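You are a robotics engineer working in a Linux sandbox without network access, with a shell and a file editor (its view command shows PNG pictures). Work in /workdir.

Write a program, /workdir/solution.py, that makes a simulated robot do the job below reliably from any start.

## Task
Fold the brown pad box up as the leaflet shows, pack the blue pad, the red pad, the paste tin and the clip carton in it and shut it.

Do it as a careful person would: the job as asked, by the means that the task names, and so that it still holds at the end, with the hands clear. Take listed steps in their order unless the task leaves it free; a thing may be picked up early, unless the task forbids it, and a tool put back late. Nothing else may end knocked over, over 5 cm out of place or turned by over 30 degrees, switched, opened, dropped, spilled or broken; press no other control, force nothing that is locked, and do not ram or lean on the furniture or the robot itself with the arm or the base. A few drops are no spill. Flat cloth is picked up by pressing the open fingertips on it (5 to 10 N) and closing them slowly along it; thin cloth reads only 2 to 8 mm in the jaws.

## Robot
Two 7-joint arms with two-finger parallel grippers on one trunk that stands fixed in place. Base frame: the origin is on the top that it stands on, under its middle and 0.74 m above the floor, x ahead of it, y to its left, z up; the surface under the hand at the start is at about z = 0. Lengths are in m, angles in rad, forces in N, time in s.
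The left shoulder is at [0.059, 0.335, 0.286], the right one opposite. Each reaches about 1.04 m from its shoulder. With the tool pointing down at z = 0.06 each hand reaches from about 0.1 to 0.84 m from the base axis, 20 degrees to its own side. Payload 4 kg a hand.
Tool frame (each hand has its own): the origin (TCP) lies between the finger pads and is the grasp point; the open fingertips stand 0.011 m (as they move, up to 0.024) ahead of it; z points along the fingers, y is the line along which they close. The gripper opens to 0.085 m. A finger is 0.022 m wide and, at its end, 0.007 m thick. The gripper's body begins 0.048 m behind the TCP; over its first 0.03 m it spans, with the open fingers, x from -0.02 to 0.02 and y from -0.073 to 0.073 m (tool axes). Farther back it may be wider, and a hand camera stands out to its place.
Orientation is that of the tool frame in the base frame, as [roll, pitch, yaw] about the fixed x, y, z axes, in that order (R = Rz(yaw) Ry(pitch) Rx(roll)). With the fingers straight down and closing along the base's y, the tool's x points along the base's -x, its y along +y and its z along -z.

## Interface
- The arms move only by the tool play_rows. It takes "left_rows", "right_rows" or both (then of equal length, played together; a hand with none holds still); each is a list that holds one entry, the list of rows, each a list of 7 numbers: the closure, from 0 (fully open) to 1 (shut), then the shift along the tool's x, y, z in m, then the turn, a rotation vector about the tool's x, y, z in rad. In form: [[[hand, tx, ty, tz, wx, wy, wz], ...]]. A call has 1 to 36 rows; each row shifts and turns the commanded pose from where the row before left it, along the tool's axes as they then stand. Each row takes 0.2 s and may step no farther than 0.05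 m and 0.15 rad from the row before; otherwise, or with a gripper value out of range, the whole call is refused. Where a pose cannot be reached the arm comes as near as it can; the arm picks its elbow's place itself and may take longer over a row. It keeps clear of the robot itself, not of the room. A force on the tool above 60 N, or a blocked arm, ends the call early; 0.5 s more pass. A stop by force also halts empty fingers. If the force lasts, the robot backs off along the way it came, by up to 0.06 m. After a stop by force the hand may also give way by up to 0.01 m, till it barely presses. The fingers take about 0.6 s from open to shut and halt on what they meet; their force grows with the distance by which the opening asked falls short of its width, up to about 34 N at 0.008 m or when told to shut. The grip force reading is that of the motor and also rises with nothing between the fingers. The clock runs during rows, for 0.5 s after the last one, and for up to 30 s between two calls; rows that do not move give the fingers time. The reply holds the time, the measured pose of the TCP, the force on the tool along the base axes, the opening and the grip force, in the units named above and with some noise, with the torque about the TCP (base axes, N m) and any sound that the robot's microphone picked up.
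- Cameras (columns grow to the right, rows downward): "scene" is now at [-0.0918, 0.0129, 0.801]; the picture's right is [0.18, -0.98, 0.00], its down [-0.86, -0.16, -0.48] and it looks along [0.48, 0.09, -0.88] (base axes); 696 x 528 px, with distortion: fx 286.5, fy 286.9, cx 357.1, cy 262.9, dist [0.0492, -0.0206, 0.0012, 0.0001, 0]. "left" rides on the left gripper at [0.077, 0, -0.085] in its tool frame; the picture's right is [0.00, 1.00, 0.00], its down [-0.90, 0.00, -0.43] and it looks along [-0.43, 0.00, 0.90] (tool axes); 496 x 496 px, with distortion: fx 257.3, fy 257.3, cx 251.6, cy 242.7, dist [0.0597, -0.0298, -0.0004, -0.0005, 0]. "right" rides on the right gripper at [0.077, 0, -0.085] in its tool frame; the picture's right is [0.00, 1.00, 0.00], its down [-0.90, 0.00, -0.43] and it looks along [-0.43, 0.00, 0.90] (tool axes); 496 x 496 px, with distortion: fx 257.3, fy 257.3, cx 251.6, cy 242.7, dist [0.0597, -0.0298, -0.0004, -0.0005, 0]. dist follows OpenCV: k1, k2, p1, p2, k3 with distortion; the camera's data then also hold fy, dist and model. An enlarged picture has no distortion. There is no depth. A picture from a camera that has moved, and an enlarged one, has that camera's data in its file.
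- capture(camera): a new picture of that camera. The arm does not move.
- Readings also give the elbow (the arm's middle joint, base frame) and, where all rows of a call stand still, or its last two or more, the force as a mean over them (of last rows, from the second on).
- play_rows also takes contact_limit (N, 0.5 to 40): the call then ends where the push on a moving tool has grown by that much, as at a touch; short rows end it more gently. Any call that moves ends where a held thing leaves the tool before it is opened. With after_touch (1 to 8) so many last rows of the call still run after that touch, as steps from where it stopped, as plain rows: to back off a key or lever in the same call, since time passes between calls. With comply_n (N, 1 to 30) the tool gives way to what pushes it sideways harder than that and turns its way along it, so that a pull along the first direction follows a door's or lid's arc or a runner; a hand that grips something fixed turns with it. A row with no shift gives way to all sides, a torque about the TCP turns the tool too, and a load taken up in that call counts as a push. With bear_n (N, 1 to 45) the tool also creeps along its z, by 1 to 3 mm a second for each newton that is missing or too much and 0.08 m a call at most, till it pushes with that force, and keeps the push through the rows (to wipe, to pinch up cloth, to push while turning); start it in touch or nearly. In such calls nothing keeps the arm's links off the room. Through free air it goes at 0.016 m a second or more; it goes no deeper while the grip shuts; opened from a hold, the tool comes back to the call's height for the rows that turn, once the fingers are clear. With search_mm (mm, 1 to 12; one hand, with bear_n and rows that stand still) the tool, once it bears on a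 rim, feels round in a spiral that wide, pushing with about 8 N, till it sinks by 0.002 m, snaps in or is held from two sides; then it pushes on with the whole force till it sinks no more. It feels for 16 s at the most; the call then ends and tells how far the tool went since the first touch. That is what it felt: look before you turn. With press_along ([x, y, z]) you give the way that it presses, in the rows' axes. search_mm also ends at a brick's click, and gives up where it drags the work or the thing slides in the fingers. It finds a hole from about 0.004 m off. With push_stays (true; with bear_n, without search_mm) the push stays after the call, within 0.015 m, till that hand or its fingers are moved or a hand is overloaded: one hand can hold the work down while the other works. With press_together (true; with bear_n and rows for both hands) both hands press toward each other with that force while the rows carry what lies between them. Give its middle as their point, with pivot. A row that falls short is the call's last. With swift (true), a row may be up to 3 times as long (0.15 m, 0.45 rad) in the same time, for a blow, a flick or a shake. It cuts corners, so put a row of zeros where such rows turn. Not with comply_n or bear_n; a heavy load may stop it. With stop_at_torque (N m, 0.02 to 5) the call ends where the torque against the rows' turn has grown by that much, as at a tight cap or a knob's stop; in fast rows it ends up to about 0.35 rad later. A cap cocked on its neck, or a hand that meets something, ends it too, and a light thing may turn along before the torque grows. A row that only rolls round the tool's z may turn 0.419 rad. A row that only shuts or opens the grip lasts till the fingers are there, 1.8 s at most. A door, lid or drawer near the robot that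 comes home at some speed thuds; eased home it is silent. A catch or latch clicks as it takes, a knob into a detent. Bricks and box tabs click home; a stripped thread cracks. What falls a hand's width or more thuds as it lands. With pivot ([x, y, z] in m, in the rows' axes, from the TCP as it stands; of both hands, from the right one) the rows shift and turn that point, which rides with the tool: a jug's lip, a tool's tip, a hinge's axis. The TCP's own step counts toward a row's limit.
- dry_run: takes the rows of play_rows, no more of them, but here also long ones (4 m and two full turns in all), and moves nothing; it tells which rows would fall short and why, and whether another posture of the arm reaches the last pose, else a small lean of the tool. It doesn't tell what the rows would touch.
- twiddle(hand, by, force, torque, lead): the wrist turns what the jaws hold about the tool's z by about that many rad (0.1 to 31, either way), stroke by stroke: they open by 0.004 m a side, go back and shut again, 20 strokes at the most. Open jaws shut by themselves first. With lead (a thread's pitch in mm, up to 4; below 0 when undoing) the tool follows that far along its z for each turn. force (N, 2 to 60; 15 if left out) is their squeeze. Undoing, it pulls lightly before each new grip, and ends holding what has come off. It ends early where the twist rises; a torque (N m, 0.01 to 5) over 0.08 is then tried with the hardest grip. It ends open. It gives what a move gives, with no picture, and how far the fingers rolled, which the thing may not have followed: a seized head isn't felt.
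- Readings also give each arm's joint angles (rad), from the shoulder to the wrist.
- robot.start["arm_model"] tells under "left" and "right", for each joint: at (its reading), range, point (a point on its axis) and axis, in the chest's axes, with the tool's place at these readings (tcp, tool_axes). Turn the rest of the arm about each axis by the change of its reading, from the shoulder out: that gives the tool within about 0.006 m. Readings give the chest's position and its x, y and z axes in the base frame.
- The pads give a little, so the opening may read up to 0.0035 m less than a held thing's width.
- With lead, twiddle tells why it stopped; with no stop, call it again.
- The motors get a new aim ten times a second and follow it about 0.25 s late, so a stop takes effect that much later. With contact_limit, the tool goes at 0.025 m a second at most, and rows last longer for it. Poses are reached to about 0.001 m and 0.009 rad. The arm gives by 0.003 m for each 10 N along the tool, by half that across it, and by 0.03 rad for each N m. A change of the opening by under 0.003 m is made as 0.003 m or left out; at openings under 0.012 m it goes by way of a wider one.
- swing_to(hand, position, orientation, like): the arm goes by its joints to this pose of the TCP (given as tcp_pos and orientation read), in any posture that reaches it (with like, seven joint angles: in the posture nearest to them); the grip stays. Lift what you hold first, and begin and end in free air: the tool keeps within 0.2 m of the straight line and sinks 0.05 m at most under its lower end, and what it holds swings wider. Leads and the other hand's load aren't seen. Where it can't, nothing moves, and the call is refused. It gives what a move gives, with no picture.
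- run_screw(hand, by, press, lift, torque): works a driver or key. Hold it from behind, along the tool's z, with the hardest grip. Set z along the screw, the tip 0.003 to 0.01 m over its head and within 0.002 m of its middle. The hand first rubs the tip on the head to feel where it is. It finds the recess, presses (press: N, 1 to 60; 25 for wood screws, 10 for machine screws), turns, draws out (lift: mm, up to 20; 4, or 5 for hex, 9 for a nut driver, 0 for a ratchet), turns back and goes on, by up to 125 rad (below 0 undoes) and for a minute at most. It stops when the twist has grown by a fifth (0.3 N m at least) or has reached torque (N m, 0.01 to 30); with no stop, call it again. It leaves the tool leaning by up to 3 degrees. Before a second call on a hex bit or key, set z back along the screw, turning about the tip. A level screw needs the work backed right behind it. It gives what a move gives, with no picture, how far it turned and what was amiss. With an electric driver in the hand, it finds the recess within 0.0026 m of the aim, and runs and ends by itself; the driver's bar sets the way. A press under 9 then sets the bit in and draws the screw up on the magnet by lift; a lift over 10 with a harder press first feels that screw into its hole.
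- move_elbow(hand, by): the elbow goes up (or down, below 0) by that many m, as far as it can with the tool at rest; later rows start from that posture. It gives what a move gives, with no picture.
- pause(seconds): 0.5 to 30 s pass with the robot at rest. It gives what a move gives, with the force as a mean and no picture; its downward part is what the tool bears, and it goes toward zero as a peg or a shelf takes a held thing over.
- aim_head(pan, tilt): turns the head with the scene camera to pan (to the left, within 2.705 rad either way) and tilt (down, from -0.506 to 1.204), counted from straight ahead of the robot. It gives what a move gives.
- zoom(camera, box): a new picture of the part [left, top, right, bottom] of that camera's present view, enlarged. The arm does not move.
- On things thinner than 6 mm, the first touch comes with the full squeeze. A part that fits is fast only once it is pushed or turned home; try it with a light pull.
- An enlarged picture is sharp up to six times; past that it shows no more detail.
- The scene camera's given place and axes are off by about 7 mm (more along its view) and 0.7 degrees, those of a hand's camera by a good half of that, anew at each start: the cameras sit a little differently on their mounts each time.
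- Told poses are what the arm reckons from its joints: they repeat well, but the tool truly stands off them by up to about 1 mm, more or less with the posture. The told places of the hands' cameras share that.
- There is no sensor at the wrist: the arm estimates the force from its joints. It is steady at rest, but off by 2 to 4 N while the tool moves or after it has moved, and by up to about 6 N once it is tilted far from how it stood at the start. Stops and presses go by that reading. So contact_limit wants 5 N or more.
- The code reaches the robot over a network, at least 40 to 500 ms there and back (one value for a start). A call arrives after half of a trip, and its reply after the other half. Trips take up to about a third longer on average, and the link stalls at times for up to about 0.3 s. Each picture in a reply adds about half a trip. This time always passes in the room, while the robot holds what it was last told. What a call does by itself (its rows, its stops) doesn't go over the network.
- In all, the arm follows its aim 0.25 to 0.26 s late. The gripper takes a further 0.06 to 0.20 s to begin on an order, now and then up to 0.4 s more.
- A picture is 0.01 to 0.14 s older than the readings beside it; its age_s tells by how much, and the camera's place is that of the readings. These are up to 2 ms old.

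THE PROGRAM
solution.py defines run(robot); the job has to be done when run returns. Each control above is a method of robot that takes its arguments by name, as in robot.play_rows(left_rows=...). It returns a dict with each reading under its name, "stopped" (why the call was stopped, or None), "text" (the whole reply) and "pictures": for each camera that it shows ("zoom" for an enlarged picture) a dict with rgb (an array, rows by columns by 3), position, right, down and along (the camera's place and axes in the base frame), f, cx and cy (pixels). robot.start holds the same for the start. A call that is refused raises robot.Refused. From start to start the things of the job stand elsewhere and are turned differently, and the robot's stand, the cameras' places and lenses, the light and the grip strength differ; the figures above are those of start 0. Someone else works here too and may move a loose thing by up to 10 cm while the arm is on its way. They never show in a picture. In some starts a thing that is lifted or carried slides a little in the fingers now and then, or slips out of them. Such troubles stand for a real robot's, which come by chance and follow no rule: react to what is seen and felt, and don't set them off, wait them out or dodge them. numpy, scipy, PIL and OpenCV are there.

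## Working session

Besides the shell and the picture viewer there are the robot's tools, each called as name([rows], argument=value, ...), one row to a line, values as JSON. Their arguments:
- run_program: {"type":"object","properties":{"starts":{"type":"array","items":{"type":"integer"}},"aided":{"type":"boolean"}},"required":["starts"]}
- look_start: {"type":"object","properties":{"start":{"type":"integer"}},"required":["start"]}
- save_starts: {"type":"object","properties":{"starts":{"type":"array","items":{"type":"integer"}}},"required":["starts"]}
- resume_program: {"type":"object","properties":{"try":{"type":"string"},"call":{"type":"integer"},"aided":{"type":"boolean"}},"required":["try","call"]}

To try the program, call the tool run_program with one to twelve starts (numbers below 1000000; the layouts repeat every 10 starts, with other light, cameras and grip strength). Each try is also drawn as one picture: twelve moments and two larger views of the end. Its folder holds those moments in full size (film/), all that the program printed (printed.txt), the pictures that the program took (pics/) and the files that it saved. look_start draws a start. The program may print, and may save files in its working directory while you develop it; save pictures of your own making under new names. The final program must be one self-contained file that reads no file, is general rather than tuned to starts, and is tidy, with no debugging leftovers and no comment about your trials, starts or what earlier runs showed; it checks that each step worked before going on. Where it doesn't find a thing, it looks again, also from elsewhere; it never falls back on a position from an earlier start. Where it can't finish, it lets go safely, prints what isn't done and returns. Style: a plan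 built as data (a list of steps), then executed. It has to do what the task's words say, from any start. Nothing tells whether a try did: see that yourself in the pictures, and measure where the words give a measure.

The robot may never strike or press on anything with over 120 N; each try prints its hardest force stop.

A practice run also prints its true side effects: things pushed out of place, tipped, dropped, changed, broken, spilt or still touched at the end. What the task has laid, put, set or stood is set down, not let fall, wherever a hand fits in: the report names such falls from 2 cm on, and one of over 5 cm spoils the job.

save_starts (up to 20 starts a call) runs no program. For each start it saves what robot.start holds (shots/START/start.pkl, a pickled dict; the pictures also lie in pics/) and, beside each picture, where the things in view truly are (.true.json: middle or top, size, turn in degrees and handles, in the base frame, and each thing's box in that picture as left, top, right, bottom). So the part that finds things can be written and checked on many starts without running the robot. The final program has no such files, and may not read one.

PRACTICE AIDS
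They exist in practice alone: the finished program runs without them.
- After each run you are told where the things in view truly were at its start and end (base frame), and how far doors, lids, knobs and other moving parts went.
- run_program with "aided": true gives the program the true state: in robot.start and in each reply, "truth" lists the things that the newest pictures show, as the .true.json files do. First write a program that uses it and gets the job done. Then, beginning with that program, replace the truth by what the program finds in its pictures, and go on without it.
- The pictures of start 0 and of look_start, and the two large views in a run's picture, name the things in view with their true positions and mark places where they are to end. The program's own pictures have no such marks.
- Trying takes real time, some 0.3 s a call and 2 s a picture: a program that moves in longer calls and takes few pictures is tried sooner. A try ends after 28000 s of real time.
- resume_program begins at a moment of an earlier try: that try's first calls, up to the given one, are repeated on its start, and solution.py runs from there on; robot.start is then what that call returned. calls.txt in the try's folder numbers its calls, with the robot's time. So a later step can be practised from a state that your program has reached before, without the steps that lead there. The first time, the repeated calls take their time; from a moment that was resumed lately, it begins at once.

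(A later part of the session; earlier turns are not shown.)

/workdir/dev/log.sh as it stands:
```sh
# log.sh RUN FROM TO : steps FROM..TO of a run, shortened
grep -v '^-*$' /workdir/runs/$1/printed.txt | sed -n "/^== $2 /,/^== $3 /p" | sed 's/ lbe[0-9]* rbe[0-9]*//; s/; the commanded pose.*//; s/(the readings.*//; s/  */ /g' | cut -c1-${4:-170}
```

```bash
cd /workdir; cat src/c_sight.py
```

```text
# ---------------------------------------------------------------- pictures

def sample(image, uv):
    """The image's values at many points; zero outside it."""
    uv = np.asarray(uv, np.float32)
    rows = uv.reshape(-1, uv.shape[-2], 2)
    return cv2.remap(image, rows, None, cv2.INTER_LINEAR).reshape(uv.shape[:-1] + image.shape[2:])


def blur(image, sigma):
    return cv2.GaussianBlur(image.astype(np.float32), (0, 0), sigma)


class View:
    """One picture with its camera. The mount is the camera's error, as a turn and a shift in its own axes."""

    def __init__(self, picture, camera, mount):
        self.camera, self.mount = camera, mount
        self.picture = picture  #D
        self.told_axes = Rotation.from_matrix(np.column_stack([picture[k] for k in ("right", "down", "along")])).as_matrix()
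        self.told_at = np.array(picture["position"], float)
        self.focal = np.array([picture["f"], picture.get("fy", picture["f"])])
        self.centre = np.array([picture["cx"], picture["cy"]])
        self.lens = picture["dist"] if picture.get("dist") is not None else np.zeros(5)
        self.light = np.log(blur(picture["rgb"], 0.9) + 6)
        soft = np.log(blur(picture["rgb"], 1.3) + 6)
        self.tint = soft[..., :2] - soft[..., 1:]  # red over green, green over blue
        red, yellow = self.tint[..., 0], self.tint[..., 1]
        self.brown = (red + yellow > 0.2) & (red > 0.04) & (red < 0.45) & (yellow > 0.08)
        grey = self.light.mean(-1)
        slope = np.dstack([cv2.Sobel(grey, cv2.CV_32F, *d, scale=0.125) for d in ((1, 0), (0, 1))])
        usable = cv2.erode(self.brown.astype(np.uint8), np.ones((5, 5), np.uint8), borderValue=0)
        self.slope = np.dstack([slope, usable.astype(np.float32)])

    def pose(self, mount=None):
        mount = self.mount if mount is None else mount
        return self.told_at + self.told_axes @ mount[3:], self.told_axes @ Rotation.from_rotvec(mount[:3]).as_matrix()

    def project(self, points, mount=None):
        at, axes = self.pose(mount)
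        local = (points - at) @ axes
        x, y = np.moveaxis(local[..., :2] / np.maximum(local[..., 2:], 1e-3), -1, 0)
        k1, k2, p1, p2, k3 = self.lens
        r = np.minimum(x * x + y * y, 2.6)
        swell = 1 + r * (k1 + r * (k2 + r * k3))
        bent = [x * swell + 2 * p1 * x * y + p2 * (r + 2 * x * x), y * swell + p1 * (r + 2 * y * y) + 2 * p2 * x * y]
        return np.clip(np.stack(bent, -1) * self.focal + self.centre, -5000, 5000)

    def shows(self, points):
        uv = self.project(points)
        return ((uv > 1) & (uv < np.array(self.light.shape[1::-1]) - 2)).all(-1)

    def behind(self, points, centres, radii):
        """Which points these spheres hide."""
        eye = self.pose()[0]
        away = norm(centres - eye, axis=1)
        return (unit(points - eye) @ unit(centres - eye).T > np.sqrt(np.maximum(1 - (radii / away) ** 2, 0))).any(-1)

    def edge(self, uv, normals):
        """How clearly an edge runs square to each normal, from 0 to 1, and whether the spot can be judged."""
        found = sample(self.slope, uv)
        across = (found[..., :2] * normals).sum(-1) ** 2
        power = np.maximum(across - 3 * ((found[..., :2] ** 2).sum(-1) - across), 0)
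        usable = found[..., 2] > 0.99
        return usable * power / (power + 0.02 ** 2), usable


# ---------------------------------------------------------------- finding the box by its edges

def panel_edges(name):
    """Points along a panel's rim, on both faces: (point, direction, outward normal, the fold that must show it)."""
    panel = PANELS[name]
    corners = np.array(panel.outline, float)
    lines = [(a, b, corners.mean(0)) for a, b in zip(corners, np.roll(corners, -1, 0))]
    if name == "base":
        lines += [(np.array([v, s * 0.048]), np.array([v, s * 0.083]), np.array([2 * v - 0.058, s * 0.065]))
                  for v in (0.0555, 0.06) for s in (1, -1)]
    rows = []
    for a, b, inside in lines:
        along = unit(b - a)
        out = np.array([along[1], -along[0]])
        out *= np.sign((a - inside) @ out)
        creases = [other for other, p in PANELS.items() if name in (other, p.parent) and p.parent
                   and abs(along @ p.out) < 0.01 and abs((a - p.hinge) @ p.out) < 0.001]
        count = max(1, int(norm(b - a) / 0.009))
        for f, z in itertools.product((np.arange(count) + 0.5) / count, (0, CARD)):
            point = a + (b - a) * f
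            if name == "inner" and point[0] > 0.154 and 0.047 < abs(point[1]) < 0.0835:
                point = point + [0.003, 0]
            rows.append((*point, z, *along, 0, *out, 0, list(PANELS).index(creases[0]) if creases else -1))
    return np.array(rows)


EDGES = {name: panel_edges(name) for name in PANELS}


def visible_edges(box, eye, names=PANELS):
    """Points on the edges of these panels that the box does not hide from the eye, and their directions."""
    frames = {name: box.frame(name) for name in PANELS}
    shown = np.array([abs(box.folds[name]) > 20 for name in PANELS] + [True])
    points, directions = [], []
    for name in names:
        rows, (rotation, shift) = EDGES[name], frames[name]
        sight = (eye - shift) @ rotation - rows[:, :3]
        facing = (sight[:, 2] * (rows[:, 2] - CARD / 2) > 0) | ((sight * rows[:, 6:9]).sum(1) > 0)
        rows = rows[facing & shown[rows[:, 9].astype(int)]]
        points.append(rows[:, :3] @ rotation.T + shift)
        directions.append(rows[:, 3:6] @ rotation.T)
    points, directions = np.vstack(points), np.vstack(directions)
    seen = np.ones(len(points), bool)
    for name, (rotation, shift) in frames.items():
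        local, far = (points - shift) @ rotation, (eye - shift) @ rotation
        height, top = local[:, 2] - CARD / 2, far[2] - CARD / 2
        crossing = local[:, :2] + (far[:2] - local[:, :2]) * (height / (height - top))[:, None]
        sides = ConvexHull(PANELS[name].outline).equations if name not in SIDES else SIDES[name]
        seen &= ~((height * np.sign(top) < -0.0021) & ((crossing @ sides[:, :2].T + sides[:, 2]).max(1) < 0))
    return points[seen], directions[seen]


SIDES = {name: ConvexHull(panel.outline).equations for name, panel in PANELS.items()}


def traced(view, points, directions):
    """Pixels of edge points and the normals there."""
    uv = view.project(points)
    along = unit(view.project(points + 0.001 * directions) - uv)
    return uv, along[:, ::-1] * [1, -1]


def agreement(box, views, names=PANELS):
    """How much of these panels' edges the pictures show: the sum of their clarity, and how many were judged."""
    total = np.zeros(2)
    for view in views:
        points, directions = visible_edges(box, view.pose()[0], names)
        if len(points):
            uv, normals = traced(view, points, directions)
            scale = view.focal[0] / norm(points - view.pose()[0], axis=1)
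            clarity, usable = view.edge(uv[:, None] + (normals * scale[:, None])[:, None] * [[-0.0007], [0], [0.0007]], normals[:, None])
            total += clarity.max(1).sum(), usable[:, 1].sum()
    return total


OFFSETS = np.arange(-28, 29) * 0.0005


def align(box, views, names=PANELS, spreads=(0.004, 0.002, 0.001), cameras=()):
    """The box moved till the edges of these panels lie on those in the pictures; the cameras' mounts may be fitted too."""
    slack = np.array([0.02, 0.02, 0.1] + ([0.01] * 3 + [0.005] * 3) * len(cameras))
    mounts = {view.camera: view.mount for view in views}
    for spread in spreads:
        profiles, slopes = [], []
        for view in views:
            points, directions = visible_edges(box, view.pose()[0], names)
            uv, normals = traced(view, points, directions)
            scale = view.focal[0] / norm(points - view.pose()[0], axis=1)
            clarity, usable = view.edge(uv[:, None] + (normals * scale[:, None])[:, None] * OFFSETS[:, None], normals[:, None])
            moves = [AHEAD, LEFT, np.cross(UP, points - box.at(0, 0))]
            moved = [view.project(points + 1e-4 * move) for move in moves]
            moved += [view.project(points, view.mount + 1e-4 * step) if camera == view.camera else uv
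                      for camera in cameras for step in np.eye(6)]
            kept = usable[:, np.abs(OFFSETS) <= 2 * spread].all(1)
            profiles.append(clarity[kept])
            slopes.append((((np.array(moved) - uv) * normals).sum(-1) / scale / 1e-4).T[kept])
        profiles, slopes = np.vstack(profiles), np.vstack(slopes)
        before = np.concatenate([np.zeros(3)] + [mounts[camera] for camera in cameras])
        change = np.zeros(len(slack))
        for _ in range(25):
            weights = profiles * np.exp(-0.5 * ((OFFSETS - (slopes @ change)[:, None]) / spread) ** 2) * 0.0002 / spread ** 3
            change = np.linalg.solve(slopes.T @ (slopes * weights.sum(1)[:, None]) + np.diag(slack ** -2.0),
                                     slopes.T @ (weights @ OFFSETS) - before / slack ** 2)
        box = box.moved(box.place + change[:3])
        for camera, step in zip(cameras, change[3:].reshape(-1, 6)):
            mounts[camera] += step
    return box


def search(box, views, middle, radius, headings):
    """The box at the likeliest places within a radius of the middle, the best first."""
    step, half = 0.004, 70
    count = int(radius / step) + half
    ticks = np.arange(-count, count + 1) * step
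    ground = np.stack(np.meshgrid(middle[0] + ticks, middle[1] + ticks, [CARD], indexing="ij"), -1)[:, :, 0]
    field, cover = 0, 0
    for view in views:
        uv = view.project(ground)
        fine = view.focal[0] * step / view.pose()[0][2]
        grey = sample(blur(view.light.mean(-1), 0.4 * fine), uv)
        usable = cv2.erode(np.uint8(sample(view.slope[..., 2].copy(), uv) > 0.99), np.ones((3, 3), np.uint8))
        slope = cv2.Sobel(grey, cv2.CV_32F, 0, 1, scale=0.125) + 1j * cv2.Sobel(grey, cv2.CV_32F, 1, 0, scale=0.125)
        field, cover = field + usable * slope ** 2 / (np.abs(slope) ** 2 + 0.025 ** 2), cover + usable
    field = field / np.maximum(cover, 1)
    spectrum = fft.fft2(ndimage.gaussian_filter(field, 0.7), [fft.next_fast_len(len(ticks))] * 2)
    eye, found = views[0].pose()[0], []
    for heading in headings:
        trial = box.moved([*middle[:2], heading])
        points, directions = visible_edges(trial, eye)
        ends = [(eye + (p - eye) * ((eye[2] - CARD) / (eye[2] - p[:, 2]))[:, None])[:, :2] for p in (points, points + 0.001 * directions)]
        along = unit(ends[1] - ends[0]) @ [1, 1j]
        pattern = np.zeros(spectrum.shape, complex)
        np.add.at(pattern, tuple(np.rint((ends[0] - middle[:2]) / step).astype(int).T), -along ** 2)
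        scores = fft.ifft2(spectrum * fft.fft2(pattern).conj()).real[half:len(ticks) - half, half:len(ticks) - half]
        i, j = np.unravel_index(scores.argmax(), scores.shape)
        found.append((scores[i, j], trial.moved([*ground[i + half, j + half, :2], heading])))
    return [trial for _, trial in sorted(found, key=lambda pair: -pair[0])]



# ---------------------------------------------------------------- finding the bench

def opened(mask, cells):
    return cv2.morphologyEx(np.uint8(mask), cv2.MORPH_OPEN, cv2.getStructuringElement(cv2.MORPH_ELLIPSE, (cells, cells))) > 0


def survey(views, body, board):
    """The bench from pictures all round: its wood, and what stands on it. The robot's body is a set of spheres."""
    votes, count = np.zeros(GROUND.shape[:2] + (2,)), np.zeros(GROUND.shape[:2])
    for view in views:
        uv = view.project(GROUND)
        seen = view.shows(GROUND) & ~view.behind(GROUND, *body)
        tint, light = sample(blur(view.tint, 1.5), uv), sample(view.light, uv).mean(-1)
        near = seen & (sample(np.uint8(view.brown), uv) > 0) & (norm(GROUND, axis=-1) < 0.45)
        red, yellow = np.moveaxis(tint - np.median(tint[near], 0), -1, 0)
        coloured = red + yellow > -0.16
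        wood = coloured & (np.abs(red - 0.7 * yellow) < 0.06)
        floor = ~coloured & (light < np.median(light[near]) - 0.45)
        votes[seen] += np.dstack([wood, floor])[seen]
        count += seen
    nearest = tuple(ndimage.distance_transform_edt(count == 0, return_distances=False, return_indices=True))
    wood, floor = np.moveaxis(votes[nearest] > 0.5 * count[nearest][..., None], -1, 0)
    labels, _ = ndimage.label(opened(wood | board, 5))
    wood = labels == np.bincount(labels[labels > 0]).argmax()
    wood = ~opened(~wood, 4)
    sides = ConvexHull(GROUND[wood][:, :2]).equations
    within = (GROUND[..., :2] @ sides[:, :2].T + sides[:, 2]).max(-1) < 0
    things = opened(within & ~wood & ~opened(floor, 5), 5)
    return Bench(wood, ndimage.binary_dilation(things, iterations=2, mask=~wood), board)


class Eyes:
    """The three cameras."""

    def __init__(self, rig):
        self.rig, self.scene = rig, None
        self.mounts = {camera: np.zeros(6) for camera in ("scene", *HANDS)}

    def view(self, camera):
        return View(self.rig.call("capture", camera=camera)["pictures"][camera], camera, self.mounts[camera])

    def aim(self, pan, tilt):
        self.rig.call("aim_head", pan=float(np.clip(pan, -2.7, 2.7)), tilt=float(min(tilt, 1.2)))
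        self.scene = self.view("scene")
        return self.scene

    def face(self, point):
        away = point - MAST[-1][0]
        return self.aim(np.arctan2(away[1], away[0]), np.arctan2(-away[2], norm(away[:2])))

    def panorama(self):
        return [self.aim(pan, 1.2) for pan in (2.2, 1.2, -2.4, -1.6, -0.8, 0.2)]

    def closeup(self, points):
        """An enlarged picture of the part of the scene that holds these points."""
        uv = self.scene.project(points)
        middle, half = (uv.min(0) + uv.max(0)) / 2, np.ptp(uv, axis=0).max() / 2 + 16
        size = np.array(self.scene.light.shape[1::-1])
        box = np.clip([middle - half, middle + half], 0, size).astype(int)
        return View(self.rig.call("zoom", camera="scene", box=box.ravel().tolist())["pictures"]["zoom"], "scene", self.mounts["scene"])

    def look(self, points, cameras):
        return [self.closeup(points) if camera == "scene" else self.view(camera) for camera in cameras]
```

```bash
cd /workdir; cat src/b_arm.py
```

```text
# ---------------------------------------------------------------- the robot's shape

FINGER_HALF_WIDTH, FINGER_THICKNESS, SHUT_REACH = 0.011, 0.0065, 0.024
FULL_OPENING = 0.085
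Pose = namedtuple("Pose", "at axes opening")

# Capsules (end, end, radius) round the camera mast with its foot, bracket and head.
MAST = [((0, 0, 0.1), (-0.16, 0, 0.72), 0.04), ((0, 0, 0), (0, 0, 0.045), 0.048),
        ((-0.09, 0, 0.085), (0.058, 0, 0.085), 0.022), ((-0.16, 0, 0.8), (-0.16, 0, 0.84), 0.095)]
MAST = [(np.array(a, float), np.array(b, float), r) for a, b, r in MAST]


def closure(opening):
    return float(np.interp(opening, [0, 0.0211, 0.0419, 0.0643, 0.085], [1, 0.75, 0.5, 0.25, 0]))


def reach(opening):
    """How far the fingertips stand ahead of the TCP."""
    return np.sqrt(0.0572 ** 2 - (opening / 2 - 0.0063) ** 2) - 0.033


def hand_spheres(opening):
    """Centres (tool frame) and radii; the first FINGERTIPS of them may touch the work."""
    w, tip = opening / 2, reach(opening)
    rows = [(0, s * (w + y), tip - z, r) for y, z, r in ((0.002, 0.01, 0.01), (0.005, 0.028, 0.012)) for s in (1, -1)]
    rows += [(0, s * (w * 0.95 + 0.017), tip - 0.052, 0.017) for s in (1, -1)]
    rows += [(0, s * (w * 0.25 + 0.04), -0.062, 0.022) for s in (1, -1)]
    rows += [(0, 0, -0.07, 0.025), (0, 0, -0.11, 0.04), (0.077, 0, -0.095, 0.025)]
    rows += [(0.055, s * 0.022, -0.165, 0.028) for s in (1, -1)]
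    rows += [(0, 0, z, 0.045) for z in (-0.16, -0.21, -0.26, -0.31)]
    rows = np.array(rows)
    return rows[:, :3], rows[:, 3]


FINGERTIPS = 4
LINK_RADII = np.array([0.052] * 7 + [0.047] * 4)


def about(axis, angles):
    """Rotations about one axis by many angles."""
    k = np.cross(np.eye(3), axis)
    angles = angles[..., None, None]
    return np.eye(3) + np.sin(angles) * k + (1 - np.cos(angles)) * (k @ k)


class Arm:
    """Kinematics of one arm, for many postures at once."""

    def __init__(self, model, chest):
        self.readings = np.array(model["at"])
        self.axes = unit(model["axis"])
        self.points = np.array(model["point"]) + chest
        self.tcp = np.array(model["tcp"]) + chest
        self.tool = Rotation.from_matrix(np.array(model["tool_axes"]).T).as_matrix()
        self.low, self.high = np.array(model["range"]).T
        tcp, self.upright_tool, points, axes = self.forward(np.zeros(7))
        self.signs = np.sign(axes[:, 1] + axes[:, 2])
        self.shoulder = np.array([points[0, 0], points[0, 1], points[1, 2]])
        self.upper, self.fore, self.hand = np.diff([points[1, 2], points[3, 2], points[5, 2], tcp[2]])
        self.column = (self.shoulder * [1, 1, 0], self.shoulder, 0.07)

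    def forward(self, joints):
        rotation, shift = np.eye(3), np.zeros(joints.shape[:-1] + (3,))
        points, axes = [], []
        for j in range(7):
            points.append(rotation @ self.points[j] + shift)
            axes.append(rotation @ self.axes[j] + 0 * shift)
            rotation = rotation @ about(self.axes[j], joints[..., j] - self.readings[j])
            shift = points[-1] - rotation @ self.points[j]
        return rotation @ self.tcp + shift, rotation @ self.tool, np.stack(points, -2), np.stack(axes, -2)

    def elbow(self, wrist, swivel):
        """The elbow's place, swung out of the upright plane, and the room left in its bend."""
        span = norm(wrist - self.shoulder, axis=-1, keepdims=True)
        along = (wrist - self.shoulder) / span
        across = unit(np.cross(along, UP))
        cosine = (span ** 2 - self.upper ** 2 - self.fore ** 2) / (2 * self.upper * self.fore)
        bend = np.arccos(np.clip(cosine[..., 0], -1, 1))
        ahead = (span ** 2 + self.upper ** 2 - self.fore ** 2) / (2 * span)
        aside = np.sqrt(np.maximum(self.upper ** 2 - ahead ** 2, 1e-6))
        out = np.cross(across, along) * np.cos(swivel) + across * np.sin(swivel)
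        return self.shoulder + along * ahead + out * aside, np.minimum(bend - 0.4, self.high[3] - bend)

    def inverse(self, elbow, wrist, axes):
        """Joint angles for both ways of bending the wrist, stacked on a new first axis."""
        upper, fore = unit(elbow - self.shoulder), unit(wrist - elbow)
        hinge = unit(np.cross(upper, fore))
        q1 = np.arctan2(upper[..., 1], upper[..., 0])
        q2 = np.arccos(np.clip(upper[..., 2], -1, 1))
        side = np.stack([-np.sin(q1), np.cos(q1), 0 * q1], -1)
        q3 = np.arctan2((np.cross(side, hinge) * upper).sum(-1), (side * hinge).sum(-1))
        q4 = np.arccos(np.clip((upper * fore).sum(-1), -1, 1))
        rest = np.stack([np.cross(hinge, fore), hinge, fore], -2) @ axes @ self.upright_tool.T
        q5 = np.arctan2(rest[..., 1, 2], rest[..., 0, 2])
        q6 = np.arccos(np.clip(rest[..., 2, 2], -1, 1))
        q7 = np.arctan2(rest[..., 2, 1], -rest[..., 2, 0])
        both = [np.stack([q1, q2, q3, q4, q5 + flip, q6 * np.cos(flip), q7 + flip], -1) for flip in (0, np.pi)]
        return wrap(np.array(both) * self.signs)

    def links(self, elbow, wrist):
        """Sphere centres along the upper arm and the forearm."""
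        upper = [self.shoulder + (elbow - self.shoulder) * f for f in np.linspace(0.2, 1, 7)]
        fore = [elbow + (wrist - elbow) * f for f in (0.2, 0.4, 0.6, 0.8)]
        return np.stack(upper + fore, -2)

    def fence(self, centres):
        """How far spheres keep from the plane behind the mast, which an arm does not reach through."""
        x, y, z = np.moveaxis(centres, -1, 0)
        return np.hypot(y - 0.15 * self.shoulder[1], np.maximum(x + 0.26 * z, 0)).min(-1) - 0.03

    def spheres(self, joints, opening):
        tcp, axes, points, _ = self.forward(joints)
        offsets, radii = hand_spheres(opening)
        hand = tcp[..., None, :] + offsets @ np.swapaxes(axes, -1, -2)
        links = self.links(points[..., 3, :], points[..., 5, :])
        return np.concatenate([hand, links], -2), np.concatenate([radii, LINK_RADII])


# ---------------------------------------------------------------- the bench

CELL = 0.0125
CELLS = np.arange(-64, 64) * CELL
GROUND = np.stack(np.meshgrid(CELLS, CELLS, [0.0], indexing="ij"), -1)[:, :, 0]


def depth_in(mask):
    """How far each cell lies inside a mask; below zero outside it."""
    return (ndimage.distance_transform_edt(mask) - ndimage.distance_transform_edt(~mask)) * CELL


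class Bench:
    """Where the bench is clear, and how far a point in space is from whatever stands on or round it."""

    def __init__(self, wood, things, board):
        self.wood, self.things, self.board = wood, things, board
        self.footing, self.leeway, self.berth = depth_in(wood), -depth_in(things | board), -depth_in(things)
        heights = np.where(things, np.minimum(3 * depth_in(things), 0.25), 0.001 * ~wood)
        heights[board] = 0.03
        # Behind the robot the arms stay over the bench, for a wall may stand where it ends.
        sides = ConvexHull(GROUND[wood][:, :2]).equations
        rear = sides[sides[:, 0] < -0.3]
        heights[(GROUND[..., :2] @ rear[:, :2].T + rear[:, 2]).max(-1, initial=0) > 0] = 1.0
        self.field = ndimage.distance_transform_edt(heights[..., None] <= np.arange(30) * CELL) * CELL - CELL / 2

    @staticmethod
    def cells(points):
        index = np.rint((points - [CELLS[0], CELLS[0], 0]) / CELL).astype(int)
        return tuple(np.moveaxis(np.clip(index, 0, [len(CELLS) - 1, len(CELLS) - 1, 29]), -1, 0))

    def support(self, points):
        """How far each point lies inside the bench's edge."""
        return self.footing[self.cells(points)[:2]]

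    def margin(self, points):
        """How far each point lies from the things on the bench."""
        return self.leeway[self.cells(points)[:2]]

    def apart(self, points):
        """The same, but for the board."""
        return self.berth[self.cells(points)[:2]]

    def room(self, centres, radii):
        return (self.field[self.cells(centres)] - radii).min(-1)


# ---------------------------------------------------------------- choosing how to do a stroke

SWIVELS = rad(np.array([0, -20, 20, -40, 40, -60, 60, -80, 80]))
HOVER = 0.1
ENOUGH = 0.025
Option = namedtuple("Option", "penalty keys axes place")
Menu = namedtuple("Menu", "options at axes centres clear first", defaults=[0])
Way = namedtuple("Way", "hand option cost joints start centres")
HAND_RADII = hand_spheres(0)[1]
BODY_RADII = np.concatenate([HAND_RADII, LINK_RADII])


def hovering(pose, height=HOVER):
    """The pose raised so that the fingertips are at least that high."""
    tip = pose.at[2] + pose.axes[2, 2] * reach(pose.opening) - abs(pose.axes[2, 1]) * pose.opening / 2
    return pose._replace(at=pose.at + UP * max(height - tip, 0.0))


def tightness(clearance):
    return np.where(clearance < 0, np.inf, 3 * np.maximum(1 - clearance / ENOUGH, 0) ** 2)


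def to_capsules(centres, radii, capsules):
    return np.min([(to_segment(centres, a, b) - radii).min(-1) - r for a, b, r in capsules], 0)


def make_menu(options, obstacles=()):
    """The options in which the hand clears the bench and, at each key pose, (points, how many spheres may touch)."""
    at = np.array([[key.at for key in option.keys] for option in options])
    axes = np.array([[key.axes for key in option.keys] for option in options])
    shapes = np.array([hand_spheres(key.opening)[0] for key in options[0].keys])
    centres = at[:, :, None] + shapes @ np.swapaxes(axes, -1, -2)
    clear = (centres[..., 2] - HAND_RADII)[..., FINGERTIPS:].min((1, 2))
    for k, (points, first) in enumerate(obstacles):
        clear = np.minimum(clear, 2 * gap(centres[:, k, first:], HAND_RADII[first:], points, 0.002))
    kept = np.flatnonzero(clear > 0)
    return Menu([options[i] for i in kept], at[kept], axes[kept], centres[kept], clear[kept])


def placed(menu, box):
    """A menu that was made in the box's own frame, for the place where the box lies."""
    rotation, shift = box.frame()
    return menu._replace(at=menu.at @ rotation.T + shift, axes=rotation @ menu.axes,
                         centres=menu.centres @ rotation.T + shift)


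def ways(arms, hand, menu, bench, now=None, most=None, tried=()):
    """The options that this hand can carry out, each in its two best postures, the cheapest first."""
    if not menu:
        return []
    arm = arms[hand]
    fixed = MAST + [arms[OTHER[hand]].column]
    wrist = menu.at - menu.axes[..., 2] * arm.hand
    clear = np.minimum(menu.clear, to_capsules(menu.centres, HAND_RADII, fixed + [arm.column]).min(1))
    clear = np.min([clear, arm.fence(menu.centres).min(1),
                    bench.room(menu.centres[..., menu.first:, :], HAND_RADII[menu.first:]).min(1)], 0)
    alive = np.flatnonzero((clear > 0) & (arm.elbow(wrist, 0.0)[1].min(1) > 0.04))
    if not len(alive):
        return []
    wrist, axes = wrist[alive, None], menu.axes[alive, None]
    elbow, _ = arm.elbow(wrist, SWIVELS[:, None, None])
    links = arm.links(elbow, wrist)
    room = np.min([to_capsules(links, LINK_RADII, fixed), bench.room(links, LINK_RADII), arm.fence(links),
                   links[..., 2].min(-1) - 0.12], (0, -1))
    joints = arm.inverse(elbow, wrist, axes)
    joints[..., 1:, :] = joints[..., :1, :] + np.cumsum(wrap(np.diff(joints, axis=-2)), -2)
    margin = np.minimum(joints - arm.low, arm.high - joints).min((-1, -2))
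    cost = (np.array([menu.options[i].penalty for i in alive])[:, None] + 0.3 * np.abs(SWIVELS)
            + tightness(np.minimum(clear[alive, None], room))
            + np.where(margin < 0.04, np.inf, 1.5 * np.maximum(1 - margin / 0.3, 0) ** 2)
            + np.abs(np.diff(joints, axis=-2)).max((-1, -2), initial=0.8) - 0.8)
    if now is not None:
        cost = cost + 0.12 * np.abs(joints[..., 0, :] - now).max(-1)
    for way in tried:
        cost = cost + (way.hand == hand) * np.exp(-norm(joints[..., 0, :] - way.joints, axis=-1) ** 2 / 0.5)
    bend, cost = cost.argmin(0), cost.min(0)
    cost[cost > np.sort(cost, 1)[:, 1:2]] = np.inf
    order = np.argsort(cost, None)[:np.isfinite(cost).sum()]
    if most and len(order) > most:
        order = np.append(order[:(most + 1) // 2], order[np.linspace((most + 1) // 2, len(order) - 1, most // 2, dtype=int)])
    return [Way(hand, menu.options[alive[n]], cost[n, s], joints[bend[n, s], n, s, 0],
                Pose(menu.at[alive[n], 0], menu.axes[alive[n], 0], menu.options[alive[n]].keys[0].opening),
                np.concatenate([menu.centres[alive[n]], links[n, s]], -2))
            for n, s in zip(*np.unravel_index(order, cost.shape))]


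def pairs(workers, helpers, stroke, count=1):
    """The cheapest (cost, worker, helper) in which the two arms keep clear of each other."""
    found = []
    if not helpers:
        return found
    bodies = np.array([helper.centres for helper in helpers])
    costs = np.array([helper.cost for helper in helpers])
    spots = np.array([helper.option.place for helper in helpers])
    for worker in workers:
        total = costs + stroke.twist(worker.option.place, spots)
        limit = found[-1][0] - worker.cost if len(found) == count else np.inf
        for mine, theirs in stroke.meetings:
            near = np.flatnonzero(total < limit)
            swept = worker.centres[mine].reshape(-1, 3)
            room = gap(bodies[near, theirs], BODY_RADII, swept, np.resize(BODY_RADII, len(swept)))
            total[near] += tightness(room - 0.016)
        if total.min() < limit:
            found.append((worker.cost + total.min(), worker, helpers[total.argmin()]))
            found = sorted(found, key=lambda pair: pair[0])[:count]
    return found
```

```bash
cd /workdir; ls runs | tail -20; sh dev/log.sh 052_start17 7 12 | head -120; cat runs/053*/printed.txt | grep -v '^-*$' | cut -c1-200 | head -40
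```

```text
046_start14
047_start13
047_start17
048_start13
048_start15
048_start17
049_start13
049_start16
049_start17
049_start18
050_start16
051_start13
051_start15
051_start16
051_start17
052_start13
052_start15
052_start16
052_start17
053_start17
== 7 raise the front wall #396
 costs ['1.8', '1.8', '2.0']
 right z[ 0. 0. -1.] x[-0. -1. 0.] -0.06 c0.3 left z[ 0.18 -0.18 -0.97] x[-0.7 -0.7 -0. ] (-0.02, 0.025) c0.3
 sett1085 R63 I3 lS81 rS80 lfe74 rfe74 | lag [ 0 0 -1] F [1 0 2] w0 | -0.203 -0.303 -90 t0 #404 634s
 perf1286 R62 I3 lS81 rS80 lfe74 rfe74 | lag [0 0 1] F [-2 1 0] w56 | -0.204 -0.306 -90 t0 #411 640s
 perf1287 F1 R84 I5 lS81 rS80 lfe74 rfe74 | lag [ 2 -1 1] F [ 2 2 -1] w3 | -0.204 -0.306 -90 t0 #412 642s
 perf1288 F94 R20 I-5 lS76 rS76 lfe104 rfe104 | lag [ 4 -2 -1] F [ 7 -3 -6] w4 | -0.204 -0.306 -90 t0 #413 645s
 perf1289 F62 R39 lS76 rS76 lfe81 rfe80 | lag [ 0 -1 0] F [-1 -1 0] w3 | -0.204 -0.306 -90 t0 #414 647s
 REST F45 R44 lS76 rS76 lfe74 rfe74 | lag [0 0 0] F [-1 1 -1] w41 | -0.203 -0.304 -90 t0 #420 650s
== 8 roll the front wall over the ears #420
 costs ['1.0', '1.1', '1.1']
 right z[ 0. 0.26 -0.97] x[-0. -1. -0.3] 0 c0.3 left z[ 0.26 -0. -0.97] x[-1. 0. -0.3] (-0.02, 0.085) c0.4
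 sett1085 F45 R44 lS76 rS76 lfe74 rfe74 | lag [ 0 -1 0] F [-1 -1 3] w0 | -0.203 -0.304 -90 t0 #429 661s
 perf1356 F43 R57 I3 lS76 rS76 lfe74 rfe74 | lag [1 0 0] F [-1 2 1] w0 | -0.204 -0.305 -90 t0 #436 666s
 perf1357 F92 R64 I25 lS84 rS84 lfe107 rfe107 | lag [ 4 0 11] F [ 9 6 33] w0 | -0.204 -0.306 -90 t0 #437 672s
 perf1359 F92 R60 I36 lS85 rS85 lfe106 rfe106 | lag [ 2 0 19] F [ 4 8 56] w0 | -0.204 -0.306 -90 t0 #438 673s
 perf1362 F52 R80 I19 lS84 rS84 lfe82 rfe82 | lag [2 0 0] F [-2 0 2] w0 | -0.204 -0.306 -90 t0 #439 675s
 REST F50 R58 I16 lS84 rS83 lfe82 rfe81 | lag [1 0 0] F [ 0 1 -1] w0 | -0.204 -0.305 -90 t0 #444 678s
== 9 press its tabs into the slots #444
 costs ['1.3', '1.3', '1.5']
 right z[ 0. 0.26 -0.97] x[-0. -1. -0.3] 0 c0.4 left z[ 0.18 -0.18 -0.97] x[-0.7 0.7 -0.3] (-0.045, 0.03) c0.7
 sett1085 F50 R58 I16 lS84 rS83 lfe82 rfe81 | lag [0 0 0] F [-1 0 1] w0 | -0.204 -0.305 -90 t0 #453 690s
 perf1394 F50 R58 I16 lS84 rS83 lfe82 rfe81 | lag [ 0 -1 -1] F [0 1 0] w85 | -0.204 -0.306 -91 t0 #460 695s
 perf1396 F56 R58 I16 lS83 rS83 lfe82 rfe82 | lag [ 1 -1 0] F [2 0 0] w85 | -0.204 -0.306 -91 t0 #461 697s
 perf1396 F88 R56 I16 lS81 rS83 lfe95 rfe95 | lag [2 0 0] F [ 6 4 -1] w85 | -0.204 -0.306 -91 t1 #462 699s
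 perf1396 F90 R54 I16 B1 lS81 rS83 lfe98 rfe98 | lag [ 1 -1 -1] F [ 3 4 -1] w44 | -0.204 -0.306 -91 t0 #463 701s
 perf1396 F91 R67 I19 B1 lS85 rS83 lfe99 rfe99 | lag [ 1 -1 1] F [3 3 2] w39 | -0.204 -0.306 -91 t0 #464 702s
 perf1396 F91 R89 I24 B1 lS89 rS89 lfe94 rfe94 | lag [1 0 1] F [0 1 5] w34 | -0.204 -0.306 -90 t0 #465 705s
 STOP stopped in row 6 (right hand): the held thing left the tool
 perf1396 F91 R98 I37 lS91 rS91 lfe92 rfe92 | lag [0 0 0] F [-1 2 2] w31 | -0.204 -0.306 -90 t0 #466 707s
 perf1396 F91 R99 I50 lS91 rS91 lfe90 rfe90 | lag [ 1 -1 2] F [ 0 -1 8] w30 | -0.204 -0.306 -90 t0 #467 709s
 perf1397 F88 R97 I61 lS91 rS91 lfe90 rfe90 | lag [-1 -1 1] F [-5 0 7] w24 | -0.204 -0.311 -90 t0 #468 711s
 perf1403 F88 R96 I62 lS91 rS91 lfe90 rfe90 | lag [ 2 -1 1] F [4 1 2] w23 | -0.205 -0.308 -90 t0 #470 713s
 perf1403 F88 R96 I62 lS91 rS91 lfe90 rfe90 | lag [ 2 -1 1] F [1 0 4] w23 | -0.205 -0.307 -90 t0 #471 714s
 perf1403 F88 R96 I62 lS90 rS90 lfe90 rfe90 | lag [ 2 -1 3] F [ 3 2 10] w23 | -0.205 -0.307 -90 t0 #472 716s
 perf1403 F88 R96 I63 lS90 rS90 lfe90 rfe90 | lag [ 2 -1 3] F [0 0 7] w22 | -0.205 -0.307 -90 t0 #473 718s
 perf1403 F88 R95 I63 lS90 rS90 lfe90 rfe90 | lag [ 1 -2 3] F [1 1 7] w22 | -0.205 -0.307 -90 t0 #474 719s
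 perf1403 F88 R95 I64 lS90 rS90 lfe90 rfe90 | lag [ 1 -2 3] F [ 2 0 11] w22 | -0.205 -0.307 -90 t0 #475 720s
 REST F51 R58 I36 lS84 rS84 lfe82 rfe82 | lag [ 1 0 -1] F [ 0 0 -1] w85 | -0.205 -0.307 -90 t0 #481 725s
 AGAIN
 costs ['1.6', '1.7', '1.7']
 right z[ 0. 0.26 -0.97] x[-0. -1. -0.3] 0 c0.6 left z[ 0.18 -0.18 -0.97] x[-0.7 0.7 -0.3] (-0.045, 0.03) c0.8
 sett1085 F51 R58 I36 lS84 rS84 lfe82 rfe82 | lag [ 0 0 -1] F [ 0 -1 1] w0 | -0.205 -0.307 -90 t0 #493 748s
 perf1394 F51 R58 I36 lS84 rS84 lfe82 rfe82 | lag [ 0 -1 -1] F [1 3 2] w85 | -0.205 -0.308 -90 t0 #500 753s
 perf1396 F57 R58 I36 lS83 rS84 lfe83 rfe83 | lag [ 1 -1 0] F [3 2 0] w85 | -0.205 -0.308 -90 t0 #501 755s
 perf1396 F90 R53 I36 B1 lS82 rS84 lfe96 rfe96 | lag [ 2 -1 0] F [ 6 2 -1] w85 | -0.205 -0.308 -90 t1 #502 757s
 perf1396 F91 R53 I36 B1 lS82 rS84 lfe98 rfe98 | lag [ 1 -1 -1] F [2 2 1] w45 | -0.206 -0.308 -90 t0 #503 759s
 perf1396 F91 R53 I36 B1 lS82 rS84 lfe98 rfe98 | lag [ 1 -1 0] F [6 1 3] w40 | -0.206 -0.308 -90 t0 #504 760s
 perf1396 F91 R65 I51 B1 lS86 rS86 lfe95 rfe95 | lag [ 1 -1 2] F [2 1 6] w35 | -0.206 -0.308 -90 t0 #505 762s
 perf1396 F91 R89 I49 lS89 rS89 lfe93 rfe93 | lag [2 0 2] F [4 2 7] w31 | -0.206 -0.308 -90 t0 #506 764s
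 perf1396 F90 R97 I52 lS90 rS90 lfe91 rfe91 | lag [ 2 -1 2] F [3 3 8] w30 | -0.206 -0.308 -90 t0 #507 766s
 perf1397 F88 R95 I64 lS90 rS90 lfe90 rfe90 | lag [-4 -1 2] F [-7 2 5] w23 | -0.206 -0.309 -90 t0 #508 768s
 perf1403 F88 R95 I64 lS90 rS90 lfe90 rfe90 | lag [ 3 -1 2] F [6 1 4] w22 | -0.206 -0.310 -90 t0 #510 770s
 perf1403 F88 R94 I64 lS90 rS90 lfe90 rfe90 | lag [ 3 -1 2] F [ 5 -1 6] w22 | -0.206 -0.310 -90 t0 #511 772s
 perf1403 F89 R93 I66 lS90 rS90 lfe90 rfe90 | lag [3 0 2] F [7 0 6] w23 | -0.206 -0.310 -90 t0 #512 773s
 perf1403 F88 R93 I66 lS90 rS90 lfe90 rfe90 | lag [ 3 -1 2] F [7 2 5] w22 | -0.206 -0.310 -90 t0 #513 774s
 perf1403 F88 R93 I66 lS90 rS90 lfe90 rfe90 | lag [ 3 -1 2] F [6 2 6] w21 | -0.206 -0.310 -90 t0 #514 776s
 perf1403 F89 R91 I68 lS89 rS89 lfe90 rfe90 | lag [ 2 -1 2] F [ 6 -2 8] w23 | -0.206 -0.310 -90 t0 #515 777s
 REST F51 R58 I38 lS84 rS84 lfe82 rfe82 | lag [ 0 0 -1] F [ 0 1 -2] w85 | -0.205 -0.308 -90 t0 #521 781s
 AGAIN
 costs ['1.6', '1.7', '1.7']
 right z[ 0. 0.26 -0.97] x[0. 1. 0.3] -0.03 c0.9 left z[-0. -0.26 -0.97] x[ 0. 1. -0.3] (-0.045, 0.03) c0.5
 sett1085 F51 R58 I38 lS84 rS84 lfe82 rfe82 | lag [0 0 0] F [ 0 -2 2] w0 | -0.205 -0.308 -90 t0 #536 814s
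 perf1394 F51 R58 I38 lS84 rS84 lfe82 rfe82 | lag [0 0 0] F [0 2 1] w85 | -0.206 -0.309 -90 t0 #543 819s
 perf1396 F59 R58 I38 lS83 rS83 lfe83 rfe83 | lag [0 0 0] F [3 3 2] w85 | -0.206 -0.310 -90 t0 #544 821s
 perf1396 F91 R53 I38 lS82 rS82 lfe98 rfe98 | lag [ 1 -1 -2] F [ 7 2 -2] w85 | -0.206 -0.310 -90 t0 #545 823s
 perf1396 F91 R53 I38 lS82 rS82 lfe98 rfe98 | lag [ 0 -1 -1] F [4 3 0] w45 | -0.206 -0.309 -90 t0 #546 824s
 perf1396 F91 R53 I38 lS82 rS82 lfe98 rfe98 | lag [ 1 -1 0] F [4 0 3] w39 | -0.206 -0.310 -90 t0 #547 826s
 perf1396 F91 R61 I55 lS85 rS85 lfe95 rfe95 | lag [ 1 -1 2] F [4 1 6] w34 | -0.206 -0.310 -90 t0 #548 828s
 perf1396 F91 R87 I52 lS89 rS89 lfe93 rfe93 | lag [1 0 2] F [6 2 6] w30 | -0.206 -0.310 -90 t0 #549 830s
 STOP stopped in row 5 (right hand): the held thing left the tool
 perf1396 F89 R96 I55 lS90 rS90 lfe90 rfe90 | lag [1 0 1] F [-1 2 3] w29 | -0.206 -0.309 -90 t0 #551 833s
 perf1397 F88 R87 I76 lS89 rS89 lfe90 rfe90 | lag [-1 0 0] F [-5 1 3] w22 | -0.207 -0.313 -90 t0 #552 835s
 perf1403 F88 R84 I79 lS89 rS89 lfe90 rfe90 | lag [ 1 -1 0] F [2 1 0] w20 | -0.207 -0.309 -90 t0 #554 837s
 perf1403 F88 R82 I82 lS89 rS89 lfe90 rfe90 | lag [1 0 0] F [ 2 0 -2] w19 | -0.207 -0.309 -90 t0 #555 839s
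 perf1403 F89 R82 I84 lS88 rS88 lfe90 rfe90 | lag [ 1 -1 1] F [0 0 5] w19 | -0.207 -0.309 -90 t0 #556 840s
 perf1403 F88 R81 I85 lS88 rS88 lfe89 rfe89 | lag [1 0 1] F [1 1 2] w18 | -0.207 -0.309 -90 t0 #557 841s
 perf1403 F88 R80 I86 lS88 rS88 lfe89 rfe89 | lag [ 0 -1 1] F [1 1 5] w18 | -0.207 -0.309 -90 t0 #558 843s
 perf1403 F89 R79 I87 lS88 rS88 lfe90 rfe90 | lag [ 0 -1 2] F [1 1 5] w18 | -0.207 -0.309 -90 t0 #559 844s
 REST F52 R58 I50 lS84 rS84 lfe82 rfe82 | lag [1 0 0] F [-1 1 0] w85 | -0.207 -0.310 -90 t0 #565 849s
 AGAIN
 costs ['1.8', '1.8', '1.9']
 right z[ 0. 0. -1.] x[-0. -1. 0.] -0.03 c1.1 left z[-0. -0.26 -0.97] x[ 0. 1. -0.3] (-0.02, 0.03) c0.6
 refused swing_to it found no way there; nothing moved
 room [0.017 0.008] [ 1.632 0.908 -0.421 1.079 0.089 1.112 -1.918] [ 1.427 1.175 -1.163 0.969 0.813 1.318 -2.255]
 refused swing_to it found no way there; nothing moved
 room [0.022 0.008] [ 1.531 1.042 -0.787 1.021 0.443 1.215 -2.082] [ 1.427 1.175 -1.163 0.969 0.813 1.318 -2.255]
 refused swing_to it found no way there; nothing moved
 room [0.022 0.008] [ 1.531 1.042 -0.787 1.021 0.443 1.215 -2.082] [ 1.427 1.175 -1.163 0.969 0.813 1.318 -2.255]
 refused swing_to it found no way there; nothing moved
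 room [0.016 0.008] [ 1.496 1.084 -0.908 1. 0.565 1.244 -2.142] [ 1.427 1.175 -1.163 0.969 0.813 1.318 -2.255]
 refused swing_to it found no way there; nothing moved
 room [0.016 0.008] [ 1.496 1.084 -0.908 1. 0.565 1.244 -2.142] [ 1.427 1.175 -1.163 0.969 0.813 1.318 -2.255]
 refused swing_to it found no way there; nothing moved
 room [0.012 0.008] [ 1.457 1.136 -1.059 0.991 0.716 1.283 -2.215] [ 1.427 1.175 -1.163 0.969 0.813 1.318 -2.255]
 sett1085 F52 R58 I50 lS84 rS84 lfe82 rfe82 | lag [ 0 -1 0] F [-2 0 2] w0 | -0.207 -0.310 -90 t0 #584 871s
 perf1394 F52 R58 I50 lS84 rS84 lfe82 rfe82 | lag [ 0 0 -1] F [0 2 0] w85 | -0.207 -0.311 -90 t0 #591 877s
 perf1396 F55 R58 I50 lS83 rS83 lfe83 rfe83 | lag [1 0 0] F [1 2 1] w85 | -0.207 -0.311 -90 t0 #592 879s
 perf1396 F88 R53 I48 lS82 rS82 lfe92 rfe92 | lag [ 1 0 -1] F [ 6 0 -3] w85 | -0.207 -0.311 -90 t0 #593 880s
 perf1396 F88 R52 I48 lS83 rS83 lfe92 rfe92 | lag [1 0 0] F [3 1 3] w44 | -0.207 -0.311 -90 t0 #594 882s
 perf1396 F88 R52 I48 lS83 rS83 lfe92 rfe92 | lag [ 1 -1 0] F [4 0 3] w40 | -0.207 -0.311 -90 t0 #595 884s
 STOP stopped in row 6 (right hand): the held thing left the tool
 perf1396 F86 R65 I60 lS86 rS86 lfe89 rfe89 | lag [0 0 0] F [-1 2 0] w34 | -0.207 -0.309 -90 t0 #596 887s
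 perf1396 F88 R79 I67 lS88 rS88 lfe90 rfe90 | lag [1 0 1] F [1 0 4] w28 | -0.207 -0.309 -90 t0 #597 889s
 STOP stopped in row 4 (right hand): the held thing left the tool
 perf1396 F88 R87 I68 lS89 rS89 lfe89 rfe89 | lag [0 0 0] F [-1 0 1] w28 | -0.207 -0.309 -90 t0 #599 891s
 perf1397 F89 R79 I89 lS88 rS89 lfe90 rfe90 | lag [0 0 0] F [0 1 0] w18 | -0.208 -0.314 -90 t1 #600 894s
 perf1403 F89 R75 I94 lS88 rS88 lfe90 rfe90 | lag [0 0 0] F [ 0 -1 -1] w16 | -0.207 -0.311 -90 t0 #602 896s
 perf1403 F89 R75 I96 lS88 rS88 lfe90 rfe90 | lag [0 0 0] F [1 2 1] w16 | -0.207 -0.311 -90 t0 #603 897s
 perf1403 F89 R74 I96 lS88 rS88 lfe90 rfe90 | lag [0 0 1] F [1 1 2] w16 | -0.208 -0.311 -91 t0 #604 898s
 perf1403 F89 R74 I97 lS88 rS88 lfe90 rfe90 | lag [0 0 0] F [0 2 0] w16 | -0.207 -0.311 -90 t0 #605 900s
 perf1403 F89 R74 I97 lS88 rS88 lfe90 rfe90 | lag [0 0 0] F [-2 3 -1] w16 | -0.207 -0.312 -90 t2 #606 901s
 perf1403 F89 R74 I97 lS88 rS88 lfe90 rfe90 | lag [0 0 1] F [0 1 1] w16 | -0.207 -0.311 -90 t0 #607 903s
 REST F52 R58 I56 lS85 rS85 lfe83 rfe83 | lag [0 0 0] F [-2 2 1] w85 | -0.207 -0.311 -90 t0 #613 906s
 AGAIN
 costs ['1.8', '1.9', '1.9']
 right z[ 0. 0.26 -0.97] x[0. 1. 0.3] 0 c0.9 left z[ 0.18 -0.18 -0.97] x[-0.7 0.7 -0.3] (-0.02, 0.06) c0.7
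 sett1085 F52 R58 I56 lS85 rS85 lfe83 rfe83 | lag [-1 0 0] F [0 0 2] w0 | -0.207 -0.311 -90 t0 #624 925s
 perf1394 F52 R58 I56 lS84 rS84 lfe83 rfe83 | lag [0 1 0] F [1 2 2] w85 | -0.208 -0.312 -90 t0 #631 930s
 perf1396 F58 R56 I55 lS84 rS84 lfe84 rfe84 | lag [ 0 -1 0] F [3 3 0] w85 | -0.208 -0.313 -90 t0 #632 932s
[ 4.1 10.5 34.9]
  spy2079 F50 R58 I16 | lag [0 0 0] F [1 1 1] w85 | -0.204 -0.306 -90 t0 #3 697s
      holder [-10.   4.  35.] 0.1
   STOP stopped in row 36 (right hand): the held thing left the tool; the commanded pose is now the measured one
  spy2079 F88 R58 I40 | lag [-2  0  3] F [ 0  0 13] w31 | -0.205 -0.303 -91 t0 #5 707s
      holder [-2.  1.  4.] 3.7
  spy2079 F88 R58 I50 | lag [-5  0  4] F [-7  1 17] w28 | -0.205 -0.303 -91 t0 #6 708s
      holder [0. 1. 4.] 20.2
  spy2079 F88 R58 I50 | lag [-8  0  7] F [-11   1  24] w28 | -0.204 -0.305 -90 t1 #7 710s
      holder [1. 0. 4.] 20.5
  spy2079 F88 R58 I51 | lag [-7  1  7] F [-13   3  23] w28 | -0.204 -0.312 -91 t1 #8 711s
      holder [1. 0. 4.] 20.1
  spy2079 F88 R58 I51 B-1 | lag [-6  1  7] F [-10   5  21] w28 | -0.206 -0.321 -91 t1 #9 712s
      holder [1. 0. 6.] 19.6
  spy2079 F88 R58 I51 B-2 | lag [-6  2  7] F [-12   6  21] w27 | -0.208 -0.328 -91 t1 #10 714s
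      holder [ 1. -0.  6.] 18.8
  spy2079 F88 R58 I51 B-2 | lag [-7  2  7] F [-12   5  23] w27 | -0.210 -0.334 -91 t1 #11 715s
      holder [ 1. -1.  6.] 19.4
  spy2079 F88 R58 I52 B-3 L1 | lag [-7  2  6] F [-12   5  22] w27 | -0.211 -0.339 -91 t1 #12 717s
      holder [ 2. -1.  6.] 18.7
  spy2079 F88 R58 I51 | lag [ 5 -4  7] F [10  0 22] w27 | -0.206 -0.319 -93 t0 #13 719s
      holder [-3. -1.  4.] 18.2
  rest    F51 R58 I28 | lag [ 0  0 -1] F [-2  2  0] w85 | -0.206 -0.319 -93 t0 #15 723s
```

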